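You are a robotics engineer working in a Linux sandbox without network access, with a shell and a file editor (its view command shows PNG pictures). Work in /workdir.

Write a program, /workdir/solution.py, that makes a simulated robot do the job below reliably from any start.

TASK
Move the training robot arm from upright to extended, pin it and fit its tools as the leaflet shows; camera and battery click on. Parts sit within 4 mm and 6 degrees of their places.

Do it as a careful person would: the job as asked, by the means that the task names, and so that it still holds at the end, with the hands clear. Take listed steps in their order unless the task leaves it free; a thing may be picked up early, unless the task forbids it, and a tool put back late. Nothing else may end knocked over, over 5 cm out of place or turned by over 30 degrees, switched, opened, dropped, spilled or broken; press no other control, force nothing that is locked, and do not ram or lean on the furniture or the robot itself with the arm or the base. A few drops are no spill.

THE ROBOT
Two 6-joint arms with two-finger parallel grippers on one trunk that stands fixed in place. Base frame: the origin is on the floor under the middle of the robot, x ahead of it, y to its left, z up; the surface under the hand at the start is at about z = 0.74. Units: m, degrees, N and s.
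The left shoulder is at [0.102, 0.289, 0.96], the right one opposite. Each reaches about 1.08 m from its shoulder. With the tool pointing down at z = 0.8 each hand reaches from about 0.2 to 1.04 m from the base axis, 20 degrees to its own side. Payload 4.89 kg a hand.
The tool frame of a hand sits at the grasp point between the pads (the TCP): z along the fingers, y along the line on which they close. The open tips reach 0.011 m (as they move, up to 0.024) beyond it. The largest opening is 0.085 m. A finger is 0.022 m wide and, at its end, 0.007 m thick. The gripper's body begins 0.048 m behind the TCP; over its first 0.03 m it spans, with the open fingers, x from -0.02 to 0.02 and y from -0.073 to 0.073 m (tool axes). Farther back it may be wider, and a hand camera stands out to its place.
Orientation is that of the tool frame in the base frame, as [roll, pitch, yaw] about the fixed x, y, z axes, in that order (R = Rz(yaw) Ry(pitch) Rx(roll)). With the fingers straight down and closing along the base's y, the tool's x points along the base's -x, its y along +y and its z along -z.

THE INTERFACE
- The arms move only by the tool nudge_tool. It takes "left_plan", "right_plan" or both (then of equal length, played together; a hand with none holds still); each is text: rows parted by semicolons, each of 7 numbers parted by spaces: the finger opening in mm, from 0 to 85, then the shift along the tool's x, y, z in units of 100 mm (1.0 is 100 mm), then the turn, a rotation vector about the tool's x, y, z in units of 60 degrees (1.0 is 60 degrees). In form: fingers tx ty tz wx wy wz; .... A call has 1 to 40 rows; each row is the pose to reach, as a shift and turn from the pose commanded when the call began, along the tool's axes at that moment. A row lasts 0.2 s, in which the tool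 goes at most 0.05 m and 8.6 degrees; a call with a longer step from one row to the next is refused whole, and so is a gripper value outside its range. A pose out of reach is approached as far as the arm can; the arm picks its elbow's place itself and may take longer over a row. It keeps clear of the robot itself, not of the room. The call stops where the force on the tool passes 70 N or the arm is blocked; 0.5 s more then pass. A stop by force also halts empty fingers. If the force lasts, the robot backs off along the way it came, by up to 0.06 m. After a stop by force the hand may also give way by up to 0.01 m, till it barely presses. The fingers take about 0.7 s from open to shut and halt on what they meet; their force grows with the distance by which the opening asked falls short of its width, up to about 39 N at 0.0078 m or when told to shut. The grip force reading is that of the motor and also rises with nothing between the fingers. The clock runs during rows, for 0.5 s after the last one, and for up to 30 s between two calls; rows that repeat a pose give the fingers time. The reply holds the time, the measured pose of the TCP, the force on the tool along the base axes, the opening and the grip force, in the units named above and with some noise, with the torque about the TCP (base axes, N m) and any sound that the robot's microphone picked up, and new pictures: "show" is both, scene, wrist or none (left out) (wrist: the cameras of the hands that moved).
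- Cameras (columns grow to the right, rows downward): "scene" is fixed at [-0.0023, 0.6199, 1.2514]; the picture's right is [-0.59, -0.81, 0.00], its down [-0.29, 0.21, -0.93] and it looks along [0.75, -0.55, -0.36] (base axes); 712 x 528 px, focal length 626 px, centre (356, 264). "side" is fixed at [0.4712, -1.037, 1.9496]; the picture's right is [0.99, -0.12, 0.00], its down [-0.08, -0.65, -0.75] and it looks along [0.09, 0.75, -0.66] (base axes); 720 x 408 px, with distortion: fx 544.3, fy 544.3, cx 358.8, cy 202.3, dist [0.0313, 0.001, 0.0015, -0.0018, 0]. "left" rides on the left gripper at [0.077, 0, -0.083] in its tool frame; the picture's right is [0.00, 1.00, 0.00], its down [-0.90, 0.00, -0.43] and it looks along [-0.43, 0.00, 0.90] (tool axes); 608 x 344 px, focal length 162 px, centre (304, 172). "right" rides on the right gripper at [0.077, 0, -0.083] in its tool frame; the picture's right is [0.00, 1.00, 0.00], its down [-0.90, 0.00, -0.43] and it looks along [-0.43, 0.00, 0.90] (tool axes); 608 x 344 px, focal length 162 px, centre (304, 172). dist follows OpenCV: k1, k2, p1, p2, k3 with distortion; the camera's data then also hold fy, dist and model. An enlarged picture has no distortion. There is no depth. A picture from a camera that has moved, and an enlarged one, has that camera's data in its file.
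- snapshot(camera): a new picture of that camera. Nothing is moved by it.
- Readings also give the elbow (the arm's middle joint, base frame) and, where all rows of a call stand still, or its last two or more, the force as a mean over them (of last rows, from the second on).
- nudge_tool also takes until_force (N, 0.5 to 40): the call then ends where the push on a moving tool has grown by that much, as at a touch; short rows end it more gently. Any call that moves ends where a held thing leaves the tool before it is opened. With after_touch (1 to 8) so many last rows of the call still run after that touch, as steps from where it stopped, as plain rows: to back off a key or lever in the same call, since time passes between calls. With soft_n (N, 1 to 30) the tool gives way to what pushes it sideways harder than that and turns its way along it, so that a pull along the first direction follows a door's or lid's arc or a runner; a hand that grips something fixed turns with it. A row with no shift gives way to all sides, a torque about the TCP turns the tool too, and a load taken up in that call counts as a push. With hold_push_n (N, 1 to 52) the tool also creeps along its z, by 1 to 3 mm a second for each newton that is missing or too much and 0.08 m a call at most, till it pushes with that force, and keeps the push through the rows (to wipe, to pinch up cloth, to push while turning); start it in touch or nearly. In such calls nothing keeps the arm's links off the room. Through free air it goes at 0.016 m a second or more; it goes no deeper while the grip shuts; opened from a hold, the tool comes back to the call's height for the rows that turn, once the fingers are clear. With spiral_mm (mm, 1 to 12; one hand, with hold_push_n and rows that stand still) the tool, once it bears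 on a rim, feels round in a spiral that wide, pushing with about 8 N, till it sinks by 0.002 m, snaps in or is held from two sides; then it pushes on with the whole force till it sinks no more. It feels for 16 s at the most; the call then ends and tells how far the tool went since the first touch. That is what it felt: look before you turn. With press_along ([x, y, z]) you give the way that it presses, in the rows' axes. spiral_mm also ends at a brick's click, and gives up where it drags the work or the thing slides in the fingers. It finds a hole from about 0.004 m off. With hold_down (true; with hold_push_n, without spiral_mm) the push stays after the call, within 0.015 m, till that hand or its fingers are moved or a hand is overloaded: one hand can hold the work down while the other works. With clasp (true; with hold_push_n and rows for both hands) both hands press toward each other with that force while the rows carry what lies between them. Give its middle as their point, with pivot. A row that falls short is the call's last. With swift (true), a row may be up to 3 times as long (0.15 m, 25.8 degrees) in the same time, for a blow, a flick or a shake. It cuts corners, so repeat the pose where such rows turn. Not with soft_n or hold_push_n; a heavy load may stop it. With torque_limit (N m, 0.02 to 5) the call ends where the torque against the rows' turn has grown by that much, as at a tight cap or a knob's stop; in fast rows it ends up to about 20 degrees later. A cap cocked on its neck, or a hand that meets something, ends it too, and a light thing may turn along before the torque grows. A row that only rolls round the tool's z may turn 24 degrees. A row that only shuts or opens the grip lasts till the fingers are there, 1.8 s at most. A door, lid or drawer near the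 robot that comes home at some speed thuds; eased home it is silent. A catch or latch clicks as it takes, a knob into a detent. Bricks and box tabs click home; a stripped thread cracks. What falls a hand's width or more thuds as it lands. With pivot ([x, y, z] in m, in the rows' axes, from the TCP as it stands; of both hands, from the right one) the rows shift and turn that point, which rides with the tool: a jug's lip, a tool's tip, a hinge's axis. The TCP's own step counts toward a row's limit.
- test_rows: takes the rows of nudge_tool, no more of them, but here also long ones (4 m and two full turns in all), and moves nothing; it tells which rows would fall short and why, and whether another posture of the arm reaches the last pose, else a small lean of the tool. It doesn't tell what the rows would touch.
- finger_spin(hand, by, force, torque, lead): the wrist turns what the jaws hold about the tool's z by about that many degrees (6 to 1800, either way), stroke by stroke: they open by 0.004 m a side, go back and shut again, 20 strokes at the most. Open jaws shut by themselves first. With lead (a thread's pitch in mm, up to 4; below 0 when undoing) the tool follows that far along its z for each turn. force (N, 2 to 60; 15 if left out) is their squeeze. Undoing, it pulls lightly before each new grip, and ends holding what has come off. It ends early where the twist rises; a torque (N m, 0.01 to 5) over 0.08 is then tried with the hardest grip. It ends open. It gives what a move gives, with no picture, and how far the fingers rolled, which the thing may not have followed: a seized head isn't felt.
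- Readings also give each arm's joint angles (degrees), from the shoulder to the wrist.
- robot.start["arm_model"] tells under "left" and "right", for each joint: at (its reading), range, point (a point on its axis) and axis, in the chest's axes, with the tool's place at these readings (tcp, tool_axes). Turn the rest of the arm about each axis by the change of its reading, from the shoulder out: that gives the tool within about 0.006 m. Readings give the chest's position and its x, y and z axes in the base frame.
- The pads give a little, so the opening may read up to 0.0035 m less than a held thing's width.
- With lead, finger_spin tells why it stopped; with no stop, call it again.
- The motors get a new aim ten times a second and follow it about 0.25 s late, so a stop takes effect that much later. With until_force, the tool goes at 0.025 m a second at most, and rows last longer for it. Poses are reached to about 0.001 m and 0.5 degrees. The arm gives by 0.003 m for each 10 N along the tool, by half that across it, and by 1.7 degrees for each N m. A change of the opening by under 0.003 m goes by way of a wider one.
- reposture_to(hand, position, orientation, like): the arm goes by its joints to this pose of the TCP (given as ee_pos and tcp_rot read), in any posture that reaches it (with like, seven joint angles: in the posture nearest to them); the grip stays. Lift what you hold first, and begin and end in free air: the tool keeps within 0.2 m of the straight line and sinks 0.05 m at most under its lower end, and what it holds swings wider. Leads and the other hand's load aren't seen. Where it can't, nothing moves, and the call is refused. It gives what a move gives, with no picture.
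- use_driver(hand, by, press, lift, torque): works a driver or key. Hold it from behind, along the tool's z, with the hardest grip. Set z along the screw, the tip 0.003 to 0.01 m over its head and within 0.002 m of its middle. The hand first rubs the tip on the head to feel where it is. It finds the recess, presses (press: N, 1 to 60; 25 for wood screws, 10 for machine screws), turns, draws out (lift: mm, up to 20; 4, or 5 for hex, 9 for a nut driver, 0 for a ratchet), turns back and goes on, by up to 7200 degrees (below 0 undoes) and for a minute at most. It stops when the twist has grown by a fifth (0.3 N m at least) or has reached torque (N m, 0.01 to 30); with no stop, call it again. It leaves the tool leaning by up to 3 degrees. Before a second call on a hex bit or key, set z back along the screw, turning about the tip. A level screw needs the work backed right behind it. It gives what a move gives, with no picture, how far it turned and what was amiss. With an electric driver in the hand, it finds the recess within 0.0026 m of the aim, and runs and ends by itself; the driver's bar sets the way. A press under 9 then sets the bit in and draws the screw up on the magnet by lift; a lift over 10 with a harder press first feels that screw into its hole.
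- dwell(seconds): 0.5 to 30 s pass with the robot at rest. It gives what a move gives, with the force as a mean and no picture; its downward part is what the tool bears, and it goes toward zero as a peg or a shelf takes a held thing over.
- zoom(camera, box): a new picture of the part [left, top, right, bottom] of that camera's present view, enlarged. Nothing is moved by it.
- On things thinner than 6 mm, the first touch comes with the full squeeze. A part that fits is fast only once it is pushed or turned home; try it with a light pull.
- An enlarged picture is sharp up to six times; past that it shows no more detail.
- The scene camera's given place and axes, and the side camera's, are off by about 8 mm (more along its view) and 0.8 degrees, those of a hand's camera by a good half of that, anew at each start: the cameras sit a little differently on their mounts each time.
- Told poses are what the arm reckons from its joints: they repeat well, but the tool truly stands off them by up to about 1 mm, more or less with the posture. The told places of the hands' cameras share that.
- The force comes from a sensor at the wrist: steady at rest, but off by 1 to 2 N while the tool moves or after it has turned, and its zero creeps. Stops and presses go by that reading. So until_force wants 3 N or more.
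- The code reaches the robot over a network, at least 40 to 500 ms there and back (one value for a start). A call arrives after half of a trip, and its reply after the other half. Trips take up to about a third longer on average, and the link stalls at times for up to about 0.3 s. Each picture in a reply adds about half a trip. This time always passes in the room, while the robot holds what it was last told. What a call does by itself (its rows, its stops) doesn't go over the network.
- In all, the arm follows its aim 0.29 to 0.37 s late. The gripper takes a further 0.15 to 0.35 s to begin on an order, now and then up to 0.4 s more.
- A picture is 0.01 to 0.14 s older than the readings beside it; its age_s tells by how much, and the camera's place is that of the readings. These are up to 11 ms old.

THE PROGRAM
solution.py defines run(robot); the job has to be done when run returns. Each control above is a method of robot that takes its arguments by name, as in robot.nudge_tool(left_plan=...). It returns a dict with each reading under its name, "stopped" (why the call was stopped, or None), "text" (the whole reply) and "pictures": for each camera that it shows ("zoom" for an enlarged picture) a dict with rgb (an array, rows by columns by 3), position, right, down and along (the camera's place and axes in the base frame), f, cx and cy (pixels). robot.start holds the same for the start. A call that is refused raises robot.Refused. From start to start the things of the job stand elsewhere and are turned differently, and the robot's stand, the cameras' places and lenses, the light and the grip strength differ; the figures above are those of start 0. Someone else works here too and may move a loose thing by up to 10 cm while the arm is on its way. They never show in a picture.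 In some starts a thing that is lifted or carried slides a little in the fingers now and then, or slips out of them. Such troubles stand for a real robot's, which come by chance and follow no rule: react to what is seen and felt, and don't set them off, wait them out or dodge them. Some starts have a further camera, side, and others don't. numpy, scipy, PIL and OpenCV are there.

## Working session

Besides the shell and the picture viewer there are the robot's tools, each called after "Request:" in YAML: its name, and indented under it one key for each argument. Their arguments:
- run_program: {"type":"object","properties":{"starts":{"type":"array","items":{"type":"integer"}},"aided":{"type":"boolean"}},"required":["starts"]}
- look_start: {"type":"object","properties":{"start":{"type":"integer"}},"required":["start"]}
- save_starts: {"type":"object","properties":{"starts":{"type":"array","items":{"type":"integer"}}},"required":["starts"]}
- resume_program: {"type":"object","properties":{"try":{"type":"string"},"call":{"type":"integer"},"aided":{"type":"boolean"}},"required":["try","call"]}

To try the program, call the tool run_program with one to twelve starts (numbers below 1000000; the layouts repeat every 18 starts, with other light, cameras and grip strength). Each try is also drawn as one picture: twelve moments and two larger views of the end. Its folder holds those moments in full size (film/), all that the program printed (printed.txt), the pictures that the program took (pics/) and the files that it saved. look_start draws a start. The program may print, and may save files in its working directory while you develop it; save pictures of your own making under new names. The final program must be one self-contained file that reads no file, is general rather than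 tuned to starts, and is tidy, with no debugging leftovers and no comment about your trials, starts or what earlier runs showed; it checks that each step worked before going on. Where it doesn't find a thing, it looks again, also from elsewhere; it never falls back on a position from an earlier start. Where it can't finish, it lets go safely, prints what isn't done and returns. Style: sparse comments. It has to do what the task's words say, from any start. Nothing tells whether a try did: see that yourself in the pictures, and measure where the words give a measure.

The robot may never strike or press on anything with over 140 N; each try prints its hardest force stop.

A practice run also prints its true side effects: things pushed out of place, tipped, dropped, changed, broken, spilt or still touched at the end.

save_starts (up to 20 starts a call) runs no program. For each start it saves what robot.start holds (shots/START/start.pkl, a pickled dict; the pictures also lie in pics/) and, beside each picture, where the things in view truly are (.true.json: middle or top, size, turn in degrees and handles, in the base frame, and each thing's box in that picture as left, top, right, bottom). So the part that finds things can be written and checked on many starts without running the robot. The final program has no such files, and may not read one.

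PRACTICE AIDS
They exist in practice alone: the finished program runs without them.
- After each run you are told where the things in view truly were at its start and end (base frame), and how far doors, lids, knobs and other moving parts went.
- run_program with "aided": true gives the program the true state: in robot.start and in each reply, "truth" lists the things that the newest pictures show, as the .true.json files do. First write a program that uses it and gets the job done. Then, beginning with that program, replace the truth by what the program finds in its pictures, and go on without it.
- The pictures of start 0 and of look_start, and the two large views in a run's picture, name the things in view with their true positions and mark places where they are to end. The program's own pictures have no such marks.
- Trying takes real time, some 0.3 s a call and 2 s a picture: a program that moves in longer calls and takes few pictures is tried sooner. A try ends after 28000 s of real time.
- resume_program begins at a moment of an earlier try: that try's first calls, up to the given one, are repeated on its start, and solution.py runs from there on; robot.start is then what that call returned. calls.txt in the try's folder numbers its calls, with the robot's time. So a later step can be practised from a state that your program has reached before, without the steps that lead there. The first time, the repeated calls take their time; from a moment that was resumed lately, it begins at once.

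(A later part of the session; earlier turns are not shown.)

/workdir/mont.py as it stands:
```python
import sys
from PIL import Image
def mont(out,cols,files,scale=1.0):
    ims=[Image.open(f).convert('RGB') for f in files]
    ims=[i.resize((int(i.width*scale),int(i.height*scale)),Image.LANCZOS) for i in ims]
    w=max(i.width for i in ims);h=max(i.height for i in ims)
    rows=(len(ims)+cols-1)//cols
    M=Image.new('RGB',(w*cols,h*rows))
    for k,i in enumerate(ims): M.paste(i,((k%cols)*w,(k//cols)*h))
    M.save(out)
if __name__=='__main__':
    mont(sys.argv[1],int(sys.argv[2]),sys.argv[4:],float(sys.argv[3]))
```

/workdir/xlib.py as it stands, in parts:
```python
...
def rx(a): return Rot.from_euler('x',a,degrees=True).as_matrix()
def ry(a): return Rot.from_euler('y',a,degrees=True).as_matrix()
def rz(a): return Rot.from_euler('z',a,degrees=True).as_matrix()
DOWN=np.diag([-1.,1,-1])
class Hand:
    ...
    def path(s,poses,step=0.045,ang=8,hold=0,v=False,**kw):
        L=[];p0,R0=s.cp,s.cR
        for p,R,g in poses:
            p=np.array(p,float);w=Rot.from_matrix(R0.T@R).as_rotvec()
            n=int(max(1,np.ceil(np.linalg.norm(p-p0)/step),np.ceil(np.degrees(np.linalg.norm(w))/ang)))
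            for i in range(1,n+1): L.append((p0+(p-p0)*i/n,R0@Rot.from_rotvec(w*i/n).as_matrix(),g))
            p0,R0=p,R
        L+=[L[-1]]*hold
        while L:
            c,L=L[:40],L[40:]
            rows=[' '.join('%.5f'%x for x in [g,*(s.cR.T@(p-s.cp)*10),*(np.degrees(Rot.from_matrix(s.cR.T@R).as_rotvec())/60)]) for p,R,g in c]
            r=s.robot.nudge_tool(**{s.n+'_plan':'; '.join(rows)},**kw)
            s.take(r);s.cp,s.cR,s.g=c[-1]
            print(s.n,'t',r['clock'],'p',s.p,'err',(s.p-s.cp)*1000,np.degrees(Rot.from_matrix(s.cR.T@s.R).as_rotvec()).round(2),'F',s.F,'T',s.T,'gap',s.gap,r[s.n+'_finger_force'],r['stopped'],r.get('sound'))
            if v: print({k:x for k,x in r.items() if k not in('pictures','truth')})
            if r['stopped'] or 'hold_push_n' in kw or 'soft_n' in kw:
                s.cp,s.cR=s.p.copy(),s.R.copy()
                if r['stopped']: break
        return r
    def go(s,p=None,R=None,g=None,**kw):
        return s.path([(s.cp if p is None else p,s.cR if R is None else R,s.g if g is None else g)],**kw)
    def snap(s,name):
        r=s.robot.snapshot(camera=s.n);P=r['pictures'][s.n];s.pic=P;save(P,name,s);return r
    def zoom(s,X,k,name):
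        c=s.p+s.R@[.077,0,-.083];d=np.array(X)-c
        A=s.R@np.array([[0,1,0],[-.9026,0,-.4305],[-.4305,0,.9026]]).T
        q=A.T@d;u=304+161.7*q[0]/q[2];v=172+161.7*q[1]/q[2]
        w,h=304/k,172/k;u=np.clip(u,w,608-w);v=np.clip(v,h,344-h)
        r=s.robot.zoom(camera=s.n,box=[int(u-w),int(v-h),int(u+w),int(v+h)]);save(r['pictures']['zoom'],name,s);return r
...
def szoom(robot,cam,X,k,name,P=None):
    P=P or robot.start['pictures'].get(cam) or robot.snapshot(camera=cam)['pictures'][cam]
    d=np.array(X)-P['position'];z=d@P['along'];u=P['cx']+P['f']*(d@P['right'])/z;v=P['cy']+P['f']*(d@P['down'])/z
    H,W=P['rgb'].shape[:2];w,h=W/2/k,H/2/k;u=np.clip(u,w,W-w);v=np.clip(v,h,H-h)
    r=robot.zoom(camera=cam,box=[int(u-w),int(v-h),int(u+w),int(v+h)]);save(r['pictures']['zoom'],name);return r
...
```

Request:
run_program:
  starts: [0]
  aided: true

```text
start 0: the program ran to its end; ended at 24 s after 28 calls; force stops 0; side effects: none; picture: runs/003_start0/film.png
truly, at the start (base frame, m): lock pin middle [0.697, 0.415, 0.774], turned -90.0 degrees; lock pin middle [0.697, 0.365, 0.774], turned -90.0 degrees; lock pin middle [0.697, 0.315, 0.774], turned -90.0 degrees; model nutrunner middle [0.602, -0.105, 0.816], turned -94.0 degrees; round battery middle [0.617, -0.036, 0.755], turned -22.0 degrees; vision camera middle [0.577, 0.131, 0.754], turned 169.0 degrees; wrist ring middle [0.71, 0.208, 1.095], turned to -0.0 degrees (shut 0.0, open 75.0); forearm middle [0.738, 0.201, 1.024], turned to -0.0 degrees (shut 0.0, open 55.0); upper arm middle [0.71, 0.2, 0.895], turned to -0.0 degrees (shut 0.0, open 50.0)
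truly, at the end (base frame, m): lock pin middle [0.697, 0.415, 0.774], turned -90.0 degrees; lock pin middle [0.697, 0.365, 0.774], turned -90.0 degrees; lock pin middle [0.697, 0.315, 0.774], turned -90.0 degrees; model nutrunner middle [0.602, -0.105, 0.816], turned -94.0 degrees; round battery middle [0.617, -0.036, 0.755], turned -22.0 degrees; vision camera middle [0.577, 0.131, 0.754], turned 169.0 degrees; upper arm middle [0.71, 0.2, 0.895], turned to -0.0 degrees (shut 0.0, open 50.0); forearm middle [0.738, 0.201, 1.024], turned to -0.0 degrees (shut 0.0, open 55.0); wrist ring middle [0.71, 0.208, 1.095], turned to -0.0 degrees (shut 0.0, open 75.0); leaflet middle [0.944, 0.361, 0.873], turned -75.0 degrees
truly, parts that move: wrist ring turns from 0 (shut) to 75 (open) degrees: -0 at the start, -0 to -0 on the way, -0 at the end; forearm turns from 0 (shut) to 55 (open) degrees: -0 at the start, -0 to -0 on the way, -0 at the end; upper arm turns from 0 (shut) to 50 (open) degrees: -0 at the start, -0 to -0 on the way, -0 at the end
: [0.764, 0.784]}, {'name': 'lock pin', 'centre': [0.697, 0.315, 0.774], 'size': [0.018, 0.018, 0.06], 'yaw': -90.0, 'tilt': 92, 'foot_top_z': [0.764, 0.784]}, {'name': 'model nutrunner', 'centre': [0.602, -0.105, 0.816], 'size': [0.03, 0.03, 0.152], 'yaw': -94.0, 'tilt': 0, 'foot_top_z': [0.74, 0.892]}, {'name': 'round battery', 'centre': [0.617, -0.036, 0.755], 'size': [0.03, 0.03, 0.031], 'yaw': -22.0, 'tilt': 0, 'foot_top_z': [0.74, 0.771]}, {'name': 'vision camera', 'centre': [0.577, 0.131, 0.754], 'size': [0.044, 0.026, 0.028], 'yaw': 169.0, 'tilt': 0, 'foot_top_z': [0.74, 0.768]}, {'name': 'wrist ring', 'centre': [0.71, 0.208, 1.095], 'moves': 'turns', 'axis': [1.0, 0.0, 0.0], 'pivot': [0.71, 0.2, 1.095], 'now': -0.0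, 'shut_open': [0.0, 75.0]}, {'name': 'forearm', 'centre': [0.738, 0.201, 1.024], 'moves': 'turns', 'axis': [1.0, 0.0, 0.0], 'pivot': [0.71, 0.2, 0.965], 'now': -0.0, 'shut_open': [0.0, 55.0]}, {'name': 'upper arm', 'centre': [0.71, 0.2, 0.895], 'moves': 'turns', 'axis': [1.0, 0.0, 0.0], 'pivot': [0.71, 0.2, 0.825], 'now': -0.0, 'shut_open': [0.0, 50.0]}], 'pictures': {}}
left t 5.5 p [0.6    0.1996 1.1198] err [ 0.  -0.4 -0.2] [-0.1  0.1  0. ] F [0.3 0.5 0. ] T [-0.07  0.04 -0.01] gap 0.0852 0.0 None None
left t 7.8 p [0.6198 0.2    1.1196] err [-0.2  0.  -0.4] [-0.03  0.2   0.07] F [ 0.9  0.  -0.7] T [ 0.03 -0.01  0.04] gap 0.0852 0.1 None None
{'stopped': None, 'text': '2.99 times; it has an f, cx and cy of its own', '2.99 times; it has an f, cx and cy of its own': ''}
left t 10.4 p [0.6194 0.2004 0.9794] err [-0.6  0.4 -0.6] [-0.03  0.1   0.07] F [ 1.1 -0.2 -0.6] T [0.05 0.02 0.06] gap 0.0852 0.0 None None
left t 13.1 p [0.6198 0.2003 0.8793] err [-0.2  0.3 -0.7] [-0.03  0.2   0.07] F [ 0.9  0.  -0.4] T [0.03 0.   0.05] gap 0.0852 0.1 None None
left t 15.8 p [0.6199 0.3655 0.8802] err [-0.1  0.5  0.2] [ 0.4 -0.2 -0.2] F [ 0.3  0.3 -0.2] T [-0.03  0.04  0.  ] gap 0.0852 0.1 None None
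left t 17.0 p [0.6599 0.3653 0.8396] err [-0.1  0.3 -0.4] [ 0.2 -0.  -0.2] F [ 0.   0.3 -0.1] T [-0.05 -0.02  0.  ] gap 0.0852 0.0 None None
left t 19.2 p [0.5802 0.3651 0.9497] err [ 0.2  0.1 -0.3] [-0.  -0.1 -0.2] F [ 0.5  0.3 -0.1] T [-0.05  0.08 -0.02] gap 0.0852 0.0 None None
left t 21.2 p [0.5799 0.1309 0.8998] err [-0.1 -0.1 -0.2] [-0.2  0.  -0.2] F [0.3 0.  0.4] T [-0.01  0.05  0.  ] gap 0.0852 0.1 None None
left t 22.7 p [0.5799 0.1312 0.7998] err [-0.1  0.2 -0.2] [-0.1  0.1 -0.2] F [ 0.  -0.2  0.2] T [ 0.03 -0.02  0.01] gap 0.0852 0.0 None None
```

```bash
cd /workdir; R=runs/003_start0; head -5 $R/printed.txt | cut -c1-1100; python mont.py pics/a.png 3 1 $R/{a0,a1,w1,m1,a2,e2,m2,s2,a3,s3,a4,p4,a5,c5}.png;  python mont.py pics/b.png 2 1 $R/{sc,sd}.png
```

```text
{'stopped': None, 'text': 'taken', 'taken': ''}
right t 3.1 p [ 0.3993 -0.4992  1.1192] err [-0.7  0.8 -0.8] [-0.3 -0.1 -0. ] F [ 0.4 -0.7  0.7] T [0.08 0.07 0.03] gap 0.0852 0.0 None None
{'stopped': None, 'text': "clock: 3.1\nleft_ee_pos: [0.4998, 0.42, 1.1068]\nleft_tcp_rot: [-180.0, -0.1, -180.0]\nleft_ft_force: [0.3, 0.3, 0.1]\nleft_torque: [-0.04, 0.04, 0.0]\nleft_finger_gap: 0.0852\nleft_finger_force: 0.1\nleft_joint angles: [-17.8, -9.7, 0.0, 104.1, 94.4, 90.0, -17.8]\nleft_elbow: [-0.006, 0.391, 1.3788]\nright_ee_pos: [0.3993, -0.4992, 1.1192]\nright_tcp_rot: [179.7, 0.1, 180.0]\nright_ft_force: [0.4, -0.7, 0.7]\nright_torque: [0.08, 0.07, 0.03]\nright_finger_gap: 0.0852\nright_finger_force: 0.0\nright_joint angles: [-36.0, -23.6, 0.0, 111.9, 88.2, 89.7, -36.0]\nright_elbow: [-0.0739, -0.3139, 1.349]\nright joints allow a turn about the tool's z of: [210.0, -140.0]\nchest position: [0.0, 0.0002, 0.9598]\nchest axes: [[1.0, -0.0001, 0.0], [0.0001, 1.0, 0.0], [0.0, 0.0, 1.0]]", 'clock': 3.1, 'left_ee_pos':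 [0.4998, 0.42, 1.1068], 'left_tcp_rot': [-180.0, -0.1, -180.0], 'left_ft_force': [0.3, 0.3, 0.1], 'left_torque': [-0.04, 0.04, 0.0], 'left_finger_gap': 0.0852, 'left_finger_force': 0.1, 'left_joint angles': [-17.8, -9.7, 0.0, 104.1, 94.4, 90.0, -17.8], 'left_e
{'stopped': None, 'text': 'left hand would fall short: row 1 (row 1: joint 3 at its end (1 is at the shoulder); short by 0.509 m and 0.0 degrees; no clear posture reaches the last pose from here)', 'left hand would fall short': 'row 1 (row 1: joint 3 at its end (1 is at the shoulder); short by 0.509 m and 0.0 degrees; no clear posture reaches the last pose from here)', 'truth': [{'name': 'lock pin', 'centre': [0.697, 0.415, 0.774], 'size': [0.018, 0.018, 0.06], 'yaw': -90.0, 'tilt': 92, 'foot_top_z': [0.764, 0.784]}, {'name': 'lock pin', 'centre': [0.697, 0.365, 0.774], 'size': [0.018, 0.018, 0.06], 'yaw': -90.0, 'tilt': 92, 'foot_top_z': [0.764, 0.784]}, {'name': 'lock pin', 'centre': [0.697, 0.315, 0.774], 'size': [0.018, 0.018, 0.06], 'yaw': -90.0, 'tilt': 92, 'foot_top_z': [0.764, 0.784]}, {'name': 'model nutrunner', 'centre': [0.602, -0.105, 0.816], 'size': [0.03, 0.03, 0.152], 'yaw': -94.0, 'tilt': 0, 'foot_top_z': [0.74, 0.892]}, {'name': 'round battery', 'centre': [0.617, -0.036, 0.755], 'size': [0.03, 0.03, 0.031], 'yaw': -22.0, 'tilt': 0, 'foot_top_z': [0.74, 0.771]}, {'nam
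left t 5.5 p [0.6    0.1996 1.1198] err [ 0.  -0.4 -0.2] [-0.1  0.1  0. ] F [0.3 0.5 0. ] T [-0.07  0.04 -0.01] gap 0.0852 0.0 None None
```

View /workdir/pics/a.png

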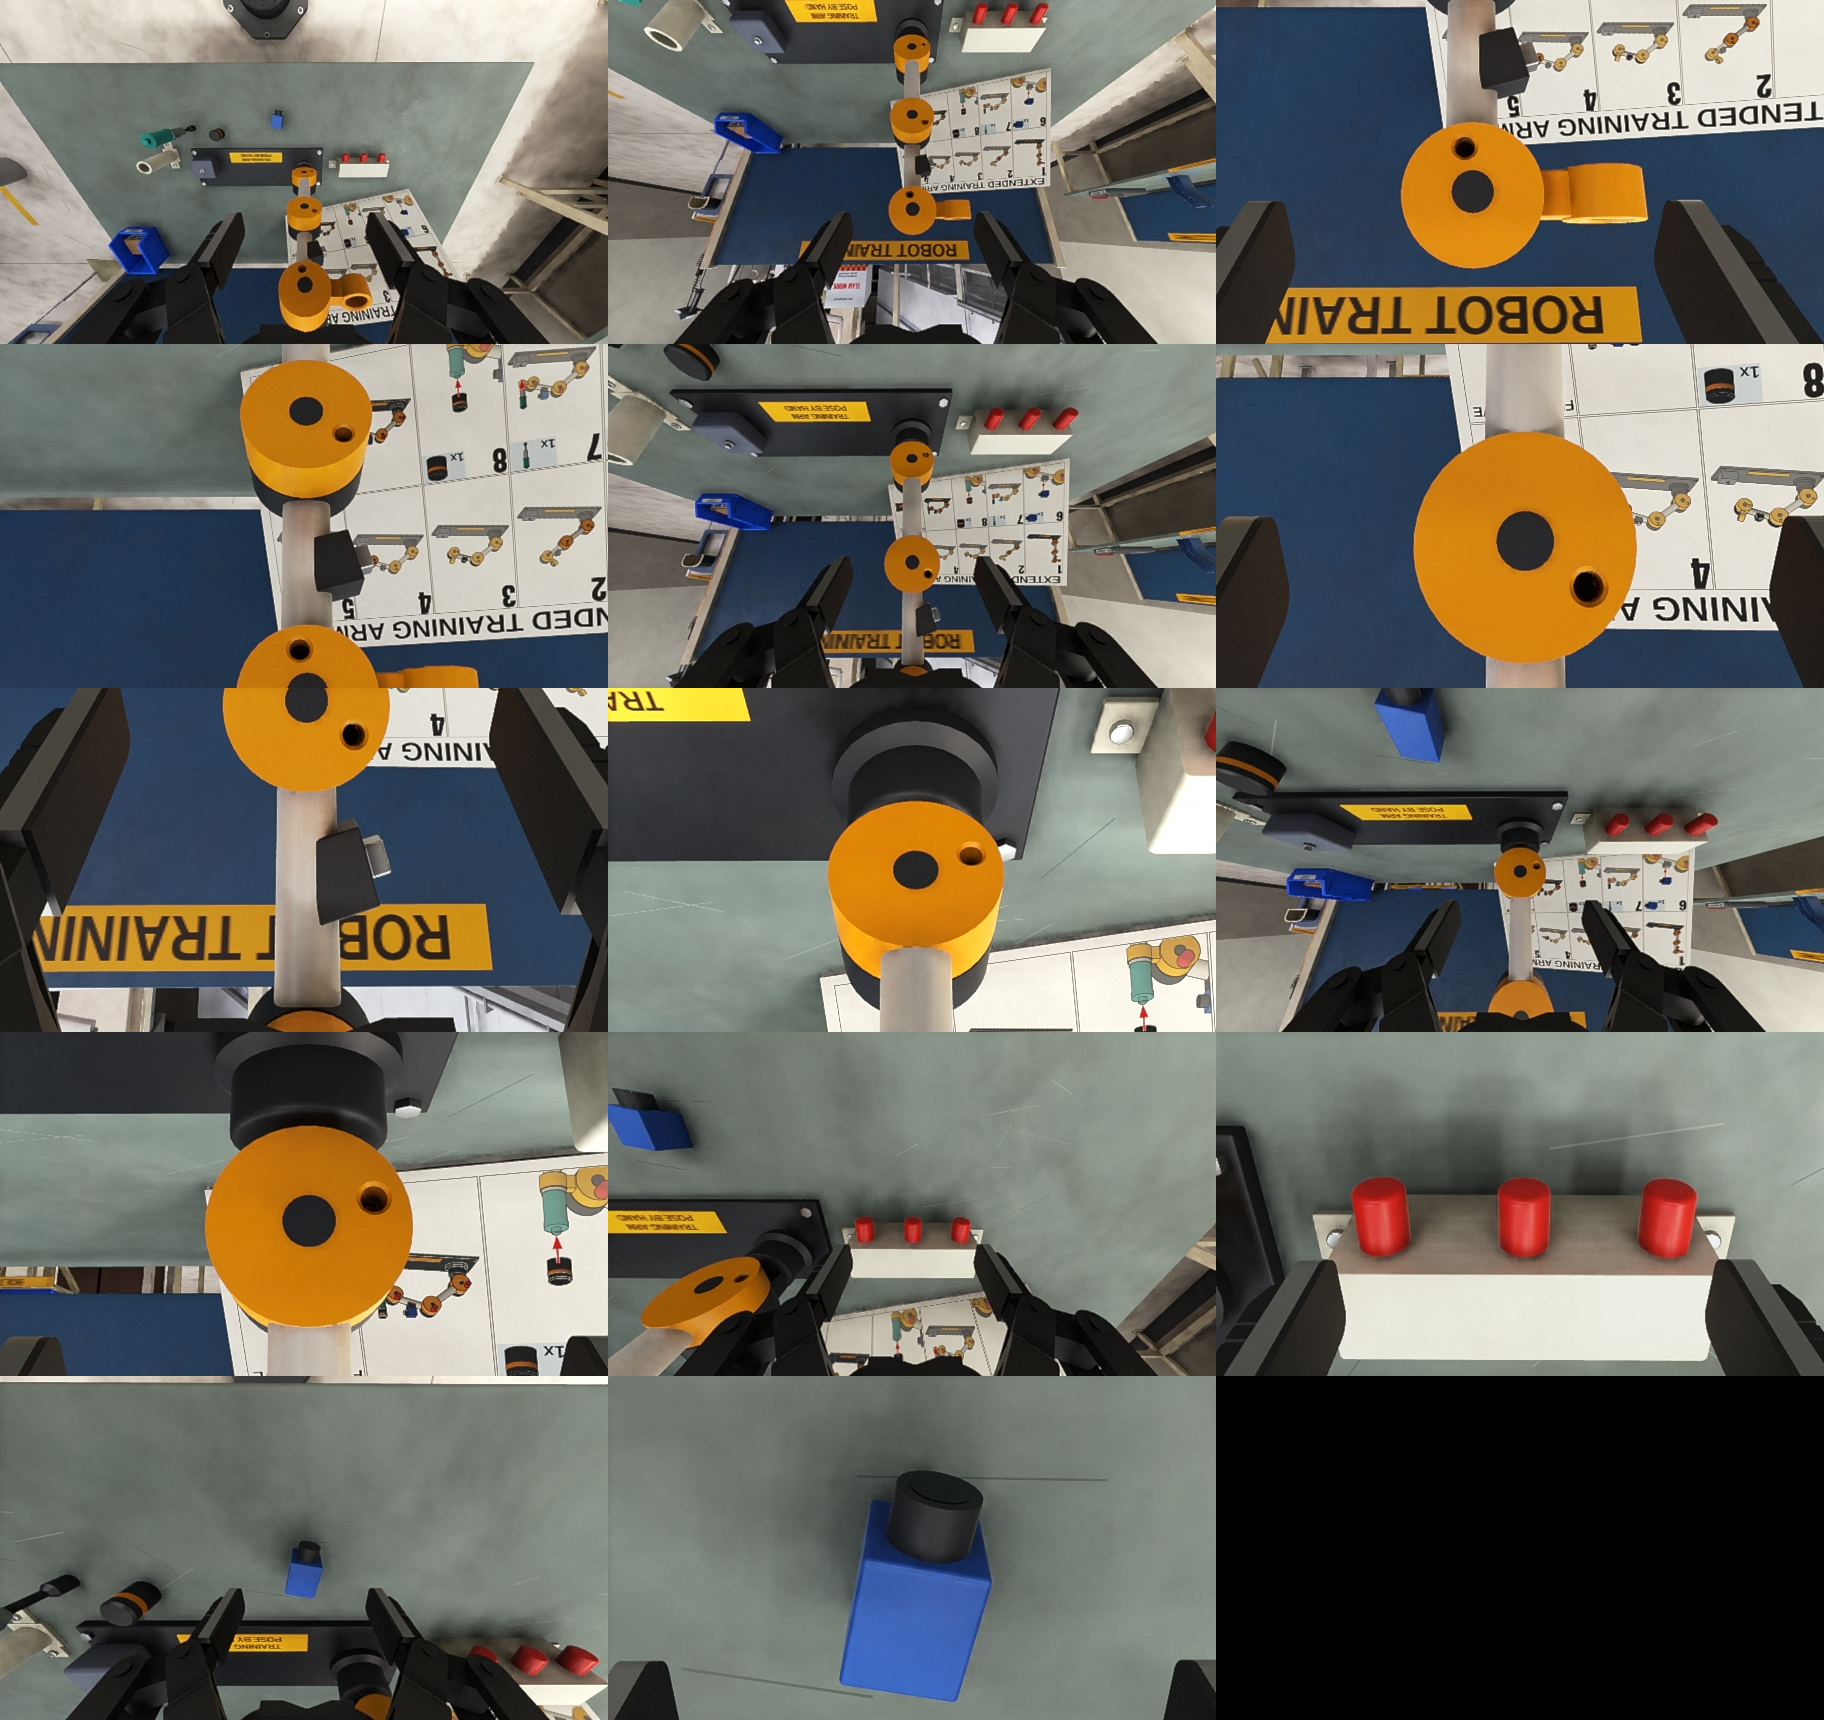

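View /workdir/pics/b.png

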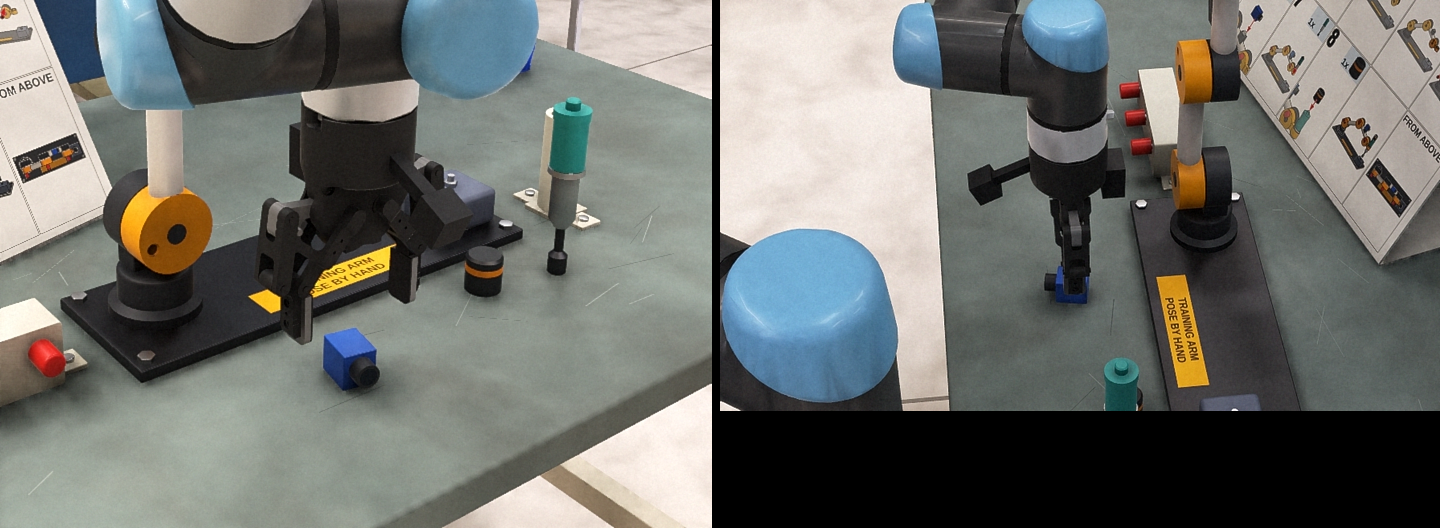

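```bash
cd /workdir; cat > e2.py <<'E'
def ang(r): return [t['now'] for n in('upper arm','forearm','wrist ring') for t in r['truth'] if t['name']==n]
def run(robot):
    O=np.array([.71,.2,.825])
    L=Hand(robot,'left');Rr=Hand(robot,'right')
    Rr.go([.4,-.5,1.12],DOWN)
    def tip(p,R): return p-R[:,2]*.02
    def sh(a,off=0):
        R=ry(-45+a*.4)@DOWN
        return tip(O+rx(a)@[0,.03+off,.14]+[0,.007,0],R),R,0
    p,R,g=sh(0,.012)
    L.go(p-[.08,0,0],R,0);L.go(p)
    szoom(robot,'scene',L.p,3,'a0')
    for a in range(0,46,5):
        r=L.path([sh(a)],step=.004);print(a,ang(r))
    szoom(robot,'scene',L.p,3,'a1')
    r=L.path([sh(a) for a in range(46,58)],until_force=8);print(ang(r));print(r['text'])
    r=L.path([sh(46,.01)]);print(ang(r))
    L.go(L.cp+[-.04,0.02,.06]);L.go(O+[0,-.05,.3],DOWN)
    E=O+rx(50)@[0,0,.14]
    def el(a,off=0):
        return tip(E+rx(50+a)@[.038,.03+off,.13]+[0,.007*np.cos(np.radians(50+a)),.004],DOWN),DOWN,0
    p,R,g=el(0,.012)
    L.go(p+[0,0,.08]);L.go(p)
    szoom(robot,'scene',L.p,3,'a2')
    for a in range(0,51,5):
        r=L.path([el(a)],step=.004);print(a,ang(r))
    r=L.path([el(a) for a in range(51,63)],until_force=8);print(ang(r))
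    szoom(robot,'scene',L.p,3,'a3')
    r=L.go(L.cp+[0,0,.08]);print(ang(r))
    W=E+rx(105)@[0,0,.13]
    def wr(a,off=0):
        return tip(W+rx(105+a)@[-.012,.056,-.008-off]+[0,.007,.004],DOWN),DOWN,0
    p,R,g=wr(0,.01)
    L.go(p+[0,0,.04]);L.go(p)
    szoom(robot,'scene',L.p,3,'a4')
    for a in range(0,61,10):
        r=L.path([wr(a)],step=.004);print(a,ang(r))
    r=L.path([wr(a) for a in range(62,95,2)],until_force=8);print(ang(r))
    szoom(robot,'scene',L.p,3,'a5')
    r=L.go(L.cp+[0,0,.08]);print(ang(r))
    r=robot.dwell(seconds=10);print(ang(r))
E
cat xlib.py e2.py > solution.py
```

```text
(no output)
```

Request:
run_program:
  starts: [0]
  aided: true

```text
start 0: the program ran to its end; ended at 81 s after 50 calls; force stops 0; side effects: none; picture: runs/004_start0/film.png
truly, at the start (base frame, m): lock pin middle [0.697, 0.415, 0.774], turned -90.0 degrees; lock pin middle [0.697, 0.365, 0.774], turned -90.0 degrees; lock pin middle [0.697, 0.315, 0.774], turned -90.0 degrees; model nutrunner middle [0.602, -0.105, 0.816], turned -94.0 degrees; round battery middle [0.617, -0.036, 0.755], turned -22.0 degrees; vision camera middle [0.577, 0.131, 0.754], turned 169.0 degrees; wrist ring middle [0.71, 0.208, 1.095], turned to -0.0 degrees (shut 0.0, open 75.0); forearm middle [0.738, 0.201, 1.024], turned to -0.0 degrees (shut 0.0, open 55.0); upper arm middle [0.71, 0.2, 0.895], turned to -0.0 degrees (shut 0.0, open 50.0)
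truly, at the end (base frame, m): lock pin middle [0.697, 0.415, 0.774], turned -90.0 degrees; lock pin middle [0.697, 0.365, 0.774], turned -90.0 degrees; lock pin middle [0.697, 0.315, 0.774], turned -90.0 degrees; model nutrunner middle [0.602, -0.105, 0.816], turned -94.0 degrees; round battery middle [0.617, -0.036, 0.755], turned -22.0 degrees; vision camera middle [0.577, 0.131, 0.754], turned 169.0 degrees; wrist ring middle [0.71, -0.041, 0.881], turned to 75.0 degrees (shut 0.0, open 75.0); forearm middle [0.738, 0.035, 0.901], turned to 55.0 degrees (shut 0.0, open 55.0); upper arm middle [0.71, 0.146, 0.87], turned to 50.0 degrees (shut 0.0, open 50.0)
truly, parts that move: wrist ring turns from 0 (shut) to 75 (open) degrees: -0 at the start, -0 to 75 on the way, 75 at the end; forearm turns from 0 (shut) to 55 (open) degrees: -0 at the start, -0 to 55 on the way, 55 at the end; upper arm turns from 0 (shut) to 50 (open) degrees: -0 at the start, -0 to 50 on the way, 50 at the end
0.8] T [-0.06 -0.07 -0.02] gap 0.0 22.7 None None
50 [50.0, 48.5, 0.0]
left t 51.6 p [ 0.7465 -0.0429  0.931 ] err [-1.5    -1.2594 12.8931] [0.5 0.5 0.2] F [-0.3 -0.2  1.9] T [-0.02 -0.01  0.01] gap 0.0 23.0 stopped in row 11 (left hand): the force on the tool changed by as much as was asked; the commanded pose now lies on the row's line, as far along as the tool got None
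[50.0, 55.0, 0.0]
left t 53.3 p [ 0.7465 -0.0438  1.0103] err [ 0.  -0.9 -0.7] [ 0.  -0.1  0. ] F [ 0.  -0.4 -0.3] T [0.06 0.01 0.  ] gap 0.0 23.0 None None
[50.0, 55.0, 0.0]
left t 54.6 p [ 0.6976 -0.0238  1.0033] err [-0.4    -0.8762 -0.7944] [ 0.  -0.1  0. ] F [ 0.3  0.  -0.1] T [ 0.02  0.03 -0.01] gap 0.0 22.7 None None
left t 55.6 p [ 0.698  -0.0238  0.9634] err [ 0.     -0.8762 -0.6944] [0. 0. 0.] F [ 0.2  0.1 -0.2] T [0.   0.02 0.01] gap 0.0 22.6 None None
left t 57.5 p [ 0.6981 -0.0335  0.9612] err [ 0.1    -0.917  -0.3062] [0.1 0.1 0.2] F [-0.3  0.9  1. ] T [-0.02  0.    0.01] gap 0.0 22.9 None None
0 [50.0, 55.0, 4.4]
left t 58.9 p [ 0.6981 -0.043   0.9585] err [ 0.1    -0.7673 -0.978 ] [0.1 0.2 0.2] F [0.2 0.6 0. ] T [0.07 0.08 0.  ] gap 0.0 22.6 None None
10 [50.0, 55.0, 13.3]
left t 60.3 p [ 0.6973 -0.052   0.9553] err [-0.7    -0.6164 -0.5049] [0.1 0.1 0.2] F [0.8 0.8 0. ] T [0.01 0.04 0.01] gap 0.0 22.8 None None
20 [50.0, 55.0, 21.8]
left t 61.7 p [ 0.6981 -0.0604  0.95  ] err [ 0.1    -0.6423 -0.5986] [0.1 0.2 0.2] F [-0.6  1.2  0.7] T [-0.01  0.03  0.  ] gap 0.0 22.6 None None
30 [50.0, 55.0, 30.7]
left t 63.2 p [ 0.6976 -0.0676  0.9437] err [-0.4    -0.4995 -0.3173] [0.1 0.2 0.2] F [0.1 0.3 1.1] T [0.01 0.06 0.01] gap 0.0 22.3 None None
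40 [50.0, 55.0, 40.3]
left t 64.6 p [ 0.6972 -0.0738  0.9355] err [-0.8    -0.6111 -0.7609] [0.1 0.2 0.2] F [1.  0.5 1. ] T [-0.01  0.03  0.  ] gap 0.0 22.2 None None
50 [50.0, 55.0, 51.4]
left t 66.1 p [ 0.6978 -0.0785  0.9275] err [-0.2    -0.6621 -0.0651] [0.1 0.1 0.2] F [ 0.  -0.6  1.5] T [0.   0.   0.01] gap 0.0 22.7 None None
60 [50.0, 55.0, 60.9]
left t 68.7 p [ 0.6973 -0.082   0.9149] err [-0.7    -0.6298 20.2239] [0.1 0.1 0.2] F [0.2 0.4 1.7] T [0.02 0.05 0.  ] gap 0.0 29.2 stopped in row 10 (left hand): the force on the tool changed by as much as was asked; the commanded pose now lies on the row's line, as far along as the tool got None
[50.0, 55.0, 75.0]
left t 70.4 p [ 0.6975 -0.0824  0.9945] err [ 0.2 -0.4 -0.4] [0. 0. 0.] F [ 0.3 -0.1 -0.7] T [ 0.02  0.05 -0.02] gap 0.0 22.9 None None
[50.0, 55.0, 75.0]
[50.0, 55.0, 75.0]
```

```bash
cd /workdir; R=runs/004_start0; sed -e 's/err .* F/F/' -e 's/ T \[.*gap/ gap/' $R/printed.txt | cut -c1-150 | grep -v '^right_\|^left_\|^chest'| head -62; tail -3 $R/calls.txt | cut -c1-150; python mont.py pics/a.png 3 .8 $R/a?.png
```

```text
right t 2.8 p [ 0.3991 -0.4995  1.1193] F [0.8 0.  0.2] gap 0.0852 0.0 None None
left t 4.8 p [0.6159 0.2495 0.9789] F [ 0.9  0.3 -0.6] gap 0.0 22.5 None None
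left t 6.1 p [0.6963 0.2492 0.9787] F [ 0.7 -0.2 -0.7] gap 0.0 22.9 None None
left t 7.9 p [0.6959 0.2387 0.9798] F [0.3 4.6 1.1] gap 0.0 22.5 None None
0 [1.7, -0.0, -0.0]
left t 9.6 p [0.6965 0.2263 0.9815] F [ 0.7  3.8 -1.1] gap 0.0 22.7 None None
5 [6.7, 0.0, -0.0]
left t 11.2 p [0.697  0.2141 0.9826] F [ 0.7  3.9 -0.8] gap 0.0 22.5 None None
10 [11.6, 0.0, -0.0]
left t 12.9 p [0.6975 0.201  0.9831] F [ 0.9  3.4 -1.6] gap 0.0 22.8 None None
15 [16.8, 0.0, -0.0]
left t 14.5 p [0.6978 0.1878 0.9825] F [0.6 2.5 0.1] gap 0.0 22.7 None None
20 [21.8, 0.1, -0.0]
left t 16.1 p [0.6983 0.1754 0.9809] F [ 0.8  1.4 -0.7] gap 0.0 22.8 None None
25 [26.8, 0.1, -0.0]
left t 17.7 p [0.6987 0.1634 0.9779] F [ 1.9  2.3 -0.4] gap 0.0 22.7 None None
30 [31.7, 0.1, -0.0]
left t 19.3 p [0.6999 0.152  0.9736] F [1.1 1.8 0.2] gap 0.0 22.7 None None
35 [36.6, 0.2, -0.0]
left t 21.1 p [0.7003 0.1404 0.9692] F [0.2 1.6 0.3] gap 0.0 22.7 None None
40 [41.4, 0.2, -0.0]
left t 22.7 p [0.701  0.1295 0.9627] F [1.1 1.1 0. ] gap 0.0 22.3 None None
45 [46.6, 0.3, -0.0]
left t 25.3 p [0.7015 0.1223 0.9584] F [0.  2.6 0.7] gap 0.0 22.4 stopped in row 7 (left hand): the force on the tool changed by as much as was asked;
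[50.0, 0.4, -0.0]
clock: 25.3
left joints allow a turn about the tool's z of: [190.0, -160.0]
stopped in row 7 (left hand): the force on the tool changed by as much as was asked; the commanded pose now lies on the row's line, as far along as th
left t 26.5 p [0.7005 0.1336 0.9683] F [ 0.2  0.1 -0.1] gap 0.0 22.4 None None
[50.0, 0.4, -0.0]
left t 27.7 p [0.6615 0.1541 1.0282] F [-0.2  0.3 -0.7] gap 0.0 22.5 None None
left t 29.4 p [0.711  0.1504 1.1243] F [-0.3 -0.1  0.3] gap 0.0 22.7 None None
left t 30.8 p [0.7487 0.0247 1.1344] F [-0.1  0.3 -0.2] gap 0.0 22.3 None None
left t 32.1 p [0.7478 0.0243 1.0548] F [-0.6 -0.2  0.2] gap 0.0 22.2 None None
left t 34.1 p [0.7483 0.0169 1.0456] F [-0.9  0.2  0.2] gap 0.0 22.3 None None
0 [50.0, 0.4, -0.0]
left t 35.7 p [0.7478 0.0071 1.0384] F [0.  1.1 0.5] gap 0.0 22.1 None None
5 [50.0, 3.6, -0.0]
left t 37.4 p [ 0.7473 -0.0016  1.0296] F [-0.8  0.9  0.7] gap 0.0 22.8 None None
10 [50.0, 8.7, -0.0]
left t 38.8 p [ 0.747  -0.0097  1.0212] F [-0.1  0.5  0.9] gap 0.0 23.0 None None
15 [50.0, 13.6, -0.0]
left t 40.2 p [ 0.7471 -0.0169  1.0118] F [0.  0.7 0.7] gap 0.0 22.9 None None
20 [50.0, 18.6, -0.0]
left t 41.7 p [ 0.7469 -0.0237  1.0018] F [-0.4  0.5  1.1] gap 0.0 22.6 None None
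25 [50.0, 23.5, -0.0]
left t 43.1 p [ 0.747  -0.029   0.9914] F [-0.4  0.6  0.8] gap 0.0 22.5 None None
30 [50.0, 28.4, -0.0]
left t 44.5 p [ 0.7465 -0.0339  0.9806] F [-0.7  0.2  0.6] gap 0.0 22.8 None None
35 [50.0, 33.3, -0.0]
left t 46.0 p [ 0.7468 -0.0383  0.9693] F [-0.1  0.9  1.1] gap 0.0 23.0 None None
40 [50.0, 38.3, 0.0]
left t 47.4 p [ 0.7468 -0.0408  0.9579] F [-0.5  0.8  1.2] gap 0.0 22.6 None None
45 [50.0, 43.3, 0.0]
left t 48.8 p [ 0.7463 -0.043   0.9462] F [-0.2  0.   0.8] gap 0.0 22.7 None None
50 [50.0, 48.5, 0.0]
left t 51.6 p [ 0.7465 -0.0429  0.931 ] F [-0.3 -0.2  1.9] gap 0.0 23.0 stopped in row 11 (left hand): the force on the tool changed by as much as was
[50.0, 55.0, 0.0]
left t 53.3 p [ 0.7465 -0.0438  1.0103] F [ 0.  -0.4 -0.3] gap 0.0 23.0 None None
[50.0, 55.0, 0.0]
left t 54.6 p [ 0.6976 -0.0238  1.0033] F [ 0.3  0.  -0.1] gap 0.0 22.7 None None
left t 55.6 p [ 0.698  -0.0238  0.9634] F [ 0.2  0.1 -0.2] gap 0.0 22.6 None None
48 68.9 s zoom
49 70.4 s nudge_tool
50 81.0 s dwell
```

View /workdir/pics/a.png

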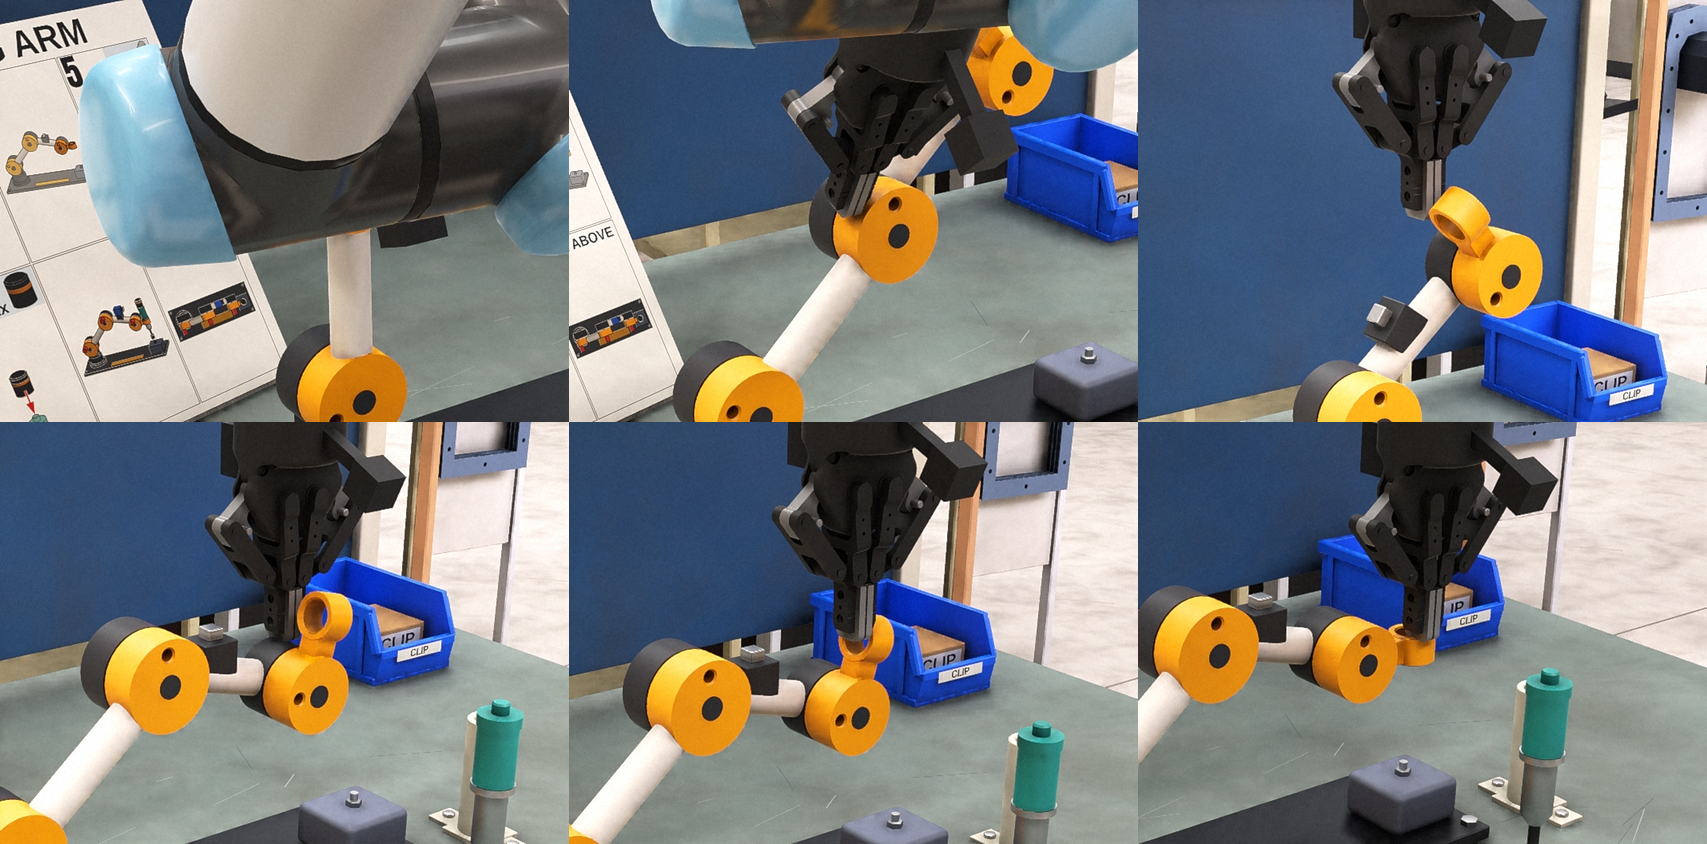

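```bash
cd /workdir
cat > e3.py <<'E'
def view(H,X,d,az,el):
    R=rz(az)@ry(-(90-el-25.5))@DOWN
    al=R@[-.4305,0,.9026];al=Rot.from_rotvec(R[:,1]*np.radians(12)).apply(al)
    H.go(np.array(X)-d*al-R@[.077,0,-.083],R,85,hold=2)
def run(robot):
    O=np.array([.71,.2,.825])
    L=Hand(robot,'left')
    E=O+rx(50)@[0,0,.14];W=E+rx(105)@[0,0,.13];f=np.array([-.013,0,0])
    M=(E+W)/2+[.028,0,.025];G=W+[0,-.05,.005]
    k=0
    for az,el in[(0,35),(-35,40),(35,40),(0,60)]:
        view(L,E+[0,-.02,0],.24,az,el)
        for n,X,z in[('S',O+f,6),('E',E+f,5),('W',W+f,5),('M',M,6),('G',G,6)]: L.zoom(X,z,f'v{k}{n}')
        L.snap(f'v{k}A');k+=1
    for az,el in[(-70,55),(60,55),(0,85)]:
        view(L,W+[0,0,.02],.19,az,el)
        for n,X,z in[('M',M,6),('G',G,6),('E',E+f,5),('W',W+f,5)]: L.zoom(X,z,f'v{k}{n}')
        L.snap(f'v{k}A');k+=1
    N=np.array([.602,-.105,.83]);B=np.array([.617,-.036,.755]);C=np.array([.577,.131,.754])
    for az,el in[(0,60),(-30,25)]:
        view(L,N,.24,az,el)
        L.zoom(N,2.5,f'v{k}N');L.zoom(N+[0,0,.035],6,f'v{k}T');L.zoom(B,6,f'v{k}B');k+=1
    L.go(L.cp+[0,0,.1])
    for az,el in[(-20,40),(50,45),(-75,35)]:
        view(L,C,.2,az,el)
        L.zoom(C,6,f'v{k}C');L.zoom(B,6,f'v{k}B');L.zoom(O+f,5,f'v{k}S');L.snap(f'v{k}A');k+=1
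    P=O+[-.03,.165,-.051]
    for az,el in[(-40,45),(0,35),(30,55),(0,88)]:
        view(L,P,.2,az,el)
        L.zoom(P,3.5,f'v{k}P');L.zoom(O+f,5,f'v{k}S');L.snap(f'v{k}A');k+=1
E
cat xlib.py e3.py > solution.py
```

```text
(no output)
```

Request:
resume_program:
  try: "004_start0"
  call: 50
  aided: true

```text
start 0: the program ran to its end; ended at 149 s after 86 calls; force stops 0; side effects: none; picture: runs/005_start0/film.png
truly, at the start (base frame, m): lock pin middle [0.697, 0.415, 0.774], turned -90.0 degrees; lock pin middle [0.697, 0.365, 0.774], turned -90.0 degrees; lock pin middle [0.697, 0.315, 0.774], turned -90.0 degrees; model nutrunner middle [0.602, -0.105, 0.816], turned -94.0 degrees; round battery middle [0.617, -0.036, 0.755], turned -22.0 degrees; vision camera middle [0.577, 0.131, 0.754], turned 169.0 degrees; wrist ring middle [0.71, 0.208, 1.095], turned to -0.0 degrees (shut 0.0, open 75.0); forearm middle [0.738, 0.201, 1.024], turned to -0.0 degrees (shut 0.0, open 55.0); upper arm middle [0.71, 0.2, 0.895], turned to -0.0 degrees (shut 0.0, open 50.0)
truly, at the end (base frame, m): lock pin middle [0.697, 0.415, 0.774], turned -90.0 degrees; lock pin middle [0.697, 0.365, 0.774], turned -90.0 degrees; lock pin middle [0.697, 0.315, 0.774], turned -90.0 degrees; model nutrunner middle [0.602, -0.105, 0.816], turned -94.0 degrees; round battery middle [0.617, -0.036, 0.755], turned -22.0 degrees; vision camera middle [0.577, 0.131, 0.754], turned 169.0 degrees; upper arm middle [0.71, 0.146, 0.87], turned to 50.0 degrees (shut 0.0, open 50.0); leaflet middle [0.944, 0.361, 0.873], turned -75.0 degrees; forearm middle [0.738, 0.035, 0.901], turned to 55.0 degrees (shut 0.0, open 55.0); wrist ring middle [0.71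, -0.041, 0.881], turned to 75.0 degrees (shut 0.0, open 75.0)
truly, parts that move: wrist ring turns from 0 (shut) to 75 (open) degrees: -0 at the start, -0 to 75 on the way, 75 at the end; forearm turns from 0 (shut) to 55 (open) degrees: -0 at the start, -0 to 55 on the way, 55 at the end; upper arm turns from 0 (shut) to 50 (open) degrees: -0 at the start, -0 to 50 on the way, 50 at the end
 err [-0.255   0.1274  0.4785] [-0.26  0.2   0.09] F [-0.4  0.6  0.8] T [-0.07 -0.09 -0.01] gap 0.0852 0.0 None None
left t 92.4 p [0.6745 0.0479 1.0613] err [-0.055  -0.0349  0.7785] [-0.1 -0.1 -0. ] F [ 1.1 -0.9 -2.1] T [0.25 0.07 0.1 ] gap 0.0852 0.0 None None
left t 96.8 p [0.7188 0.0724 1.0671] err [-0.3138 -0.3538  0.5558] [-0.  -0.4  0. ] F [ 0.   0.  -0.7] T [ 0.01 -0.02 -0.01] gap 0.0852 0.2 None None
left t 101.7 p [ 0.7154 -0.0472  1.0068] err [ 0.1307  0.0937 -0.2894] [-0.37  0.1   0.2 ] F [-1.3  2.2  2.6] T [-0.32 -0.25 -0.02] gap 0.0852 0.2 None None
left t 108.0 p [ 0.7178 -0.0197  1.0076] err [ 0.0969 -0.2256  0.5106] [ 0.08 -0.2  -0.1 ] F [ 1.7 -2.3 -2.9] T [0.47 0.25 0.09] gap 0.0852 0.0 None None
left t 111.8 p [ 0.7588 -0.028   0.9911] err [-17.415    4.8166   5.881 ] [  1.6   -8.07 -16.66] F [ 0.1 -0.4 -0.3] T [ 0.07  0.05 -0.03] gap 0.0852 0.0 None None
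left t 115.8 p [ 0.6225 -0.1427  0.9598] err [ 11.3862 -37.7    -21.7539] [ -5.54  -8.01 -16.25] F [ 0.6 -0.1 -1.3] T [0.07 0.05 0.03] gap 0.0852 0.0 None None
left t 119.1 p [ 0.5398 -0.1233  0.9278] err [  6.6163 -58.0311 -31.5732] [-16.63  -4.74  -7.8 ] F [ 0.8  0.4 -0.3] T [-0.02 -0.01 -0.02] gap 0.0852 0.0 None None
left t 121.5 p [ 0.5272 -0.1333  1.0261] err [ -5.9837 -68.0311 -33.2732] [-16.7   -4.73  -7.88] F [ 0.2 -0.1 -0.4] T [ 0.02 -0.08  0.02] gap 0.0852 0.0 None None
left t 124.2 p [0.5182 0.0862 0.8528] err [-41.2802 -51.1767 -15.2101] [-12.88  -5.88 -12.15] F [ 0.3 -0.4 -0.3] T [ 0.07 -0.02  0.05] gap 0.0852 0.1 None None
left t 128.6 p [0.5337 0.0768 0.8548] err [-37.7485 -47.584  -14.4012] [ -2.42  -8.73 -16.33] F [ 1.2 -2.2 -3.2] T [0.55 0.09 0.17] gap 0.0852 0.1 None None
left t 134.3 p [0.5224 0.1092 0.8538] err [-47.2211 -49.3384 -12.1513] [-15.78   2.09  -9.86] F [-0.6  1.4  1.7] T [-0.15 -0.07 -0.05] gap 0.0852 0.0 None None
left t 138.1 p [0.5574 0.3387 0.9036] err [-115.984   -31.8515   14.3988] [-13.34  -3.17 -12.39] F [-0.2  0.6  0.2] T [-0.1  -0.08 -0.04] gap 0.0852 0.0 None None
left t 141.5 p [0.5392 0.3276 0.8967] err [-112.2901  -37.4      10.7487] [-11.8   -8.26 -12.1 ] F [ 0.8 -0.7 -1.3] T [ 0.18 -0.03  0.11] gap 0.0852 0.0 None None
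left t 144.8 p [0.5727 0.3433 0.906 ] err [-117.2585  -27.4495   17.0492] [ -2.43  -9.18 -16.38] F [ 1.1 -2.  -2. ] T [0.4  0.11 0.13] gap 0.0852 0.1 None None
left t 148.2 p [0.637  0.3572 0.8907] err [-115.2506   -7.8      26.557 ] [  2.48  -7.86 -16.66] F [-0.5 -0.4 -0.8] T [ 0.06 -0.01 -0.02] gap 0.0852 0.1 None None
```

```bash
cd /workdir; python - <<'E'
s=open('xlib.py').read()
s=s.replace("            if v: print","            x=[l for l in r['text'].split('\\n') if not l.startswith(('left_','right_','chest','clock','stopped')) and 'joints allow' not in l]\n            if x: print('   NOTE',x)\n            if np.linalg.norm(s.p-s.cp)>.003 and np.linalg.norm(s.F)<5: s.cp,s.cR=s.p.copy(),s.R.copy()\n            if v: print")
s=s.replace("(s.p-s.cp)*1000,","((s.p-s.cp)*1000).round(1),").replace("r['stopped'],r.get('sound'))","(r['stopped'] or '')[:90])")
open('xlib.py','w').write(s)
E
cat xlib.py e3.py > solution.py
```

```text
(no output)
```

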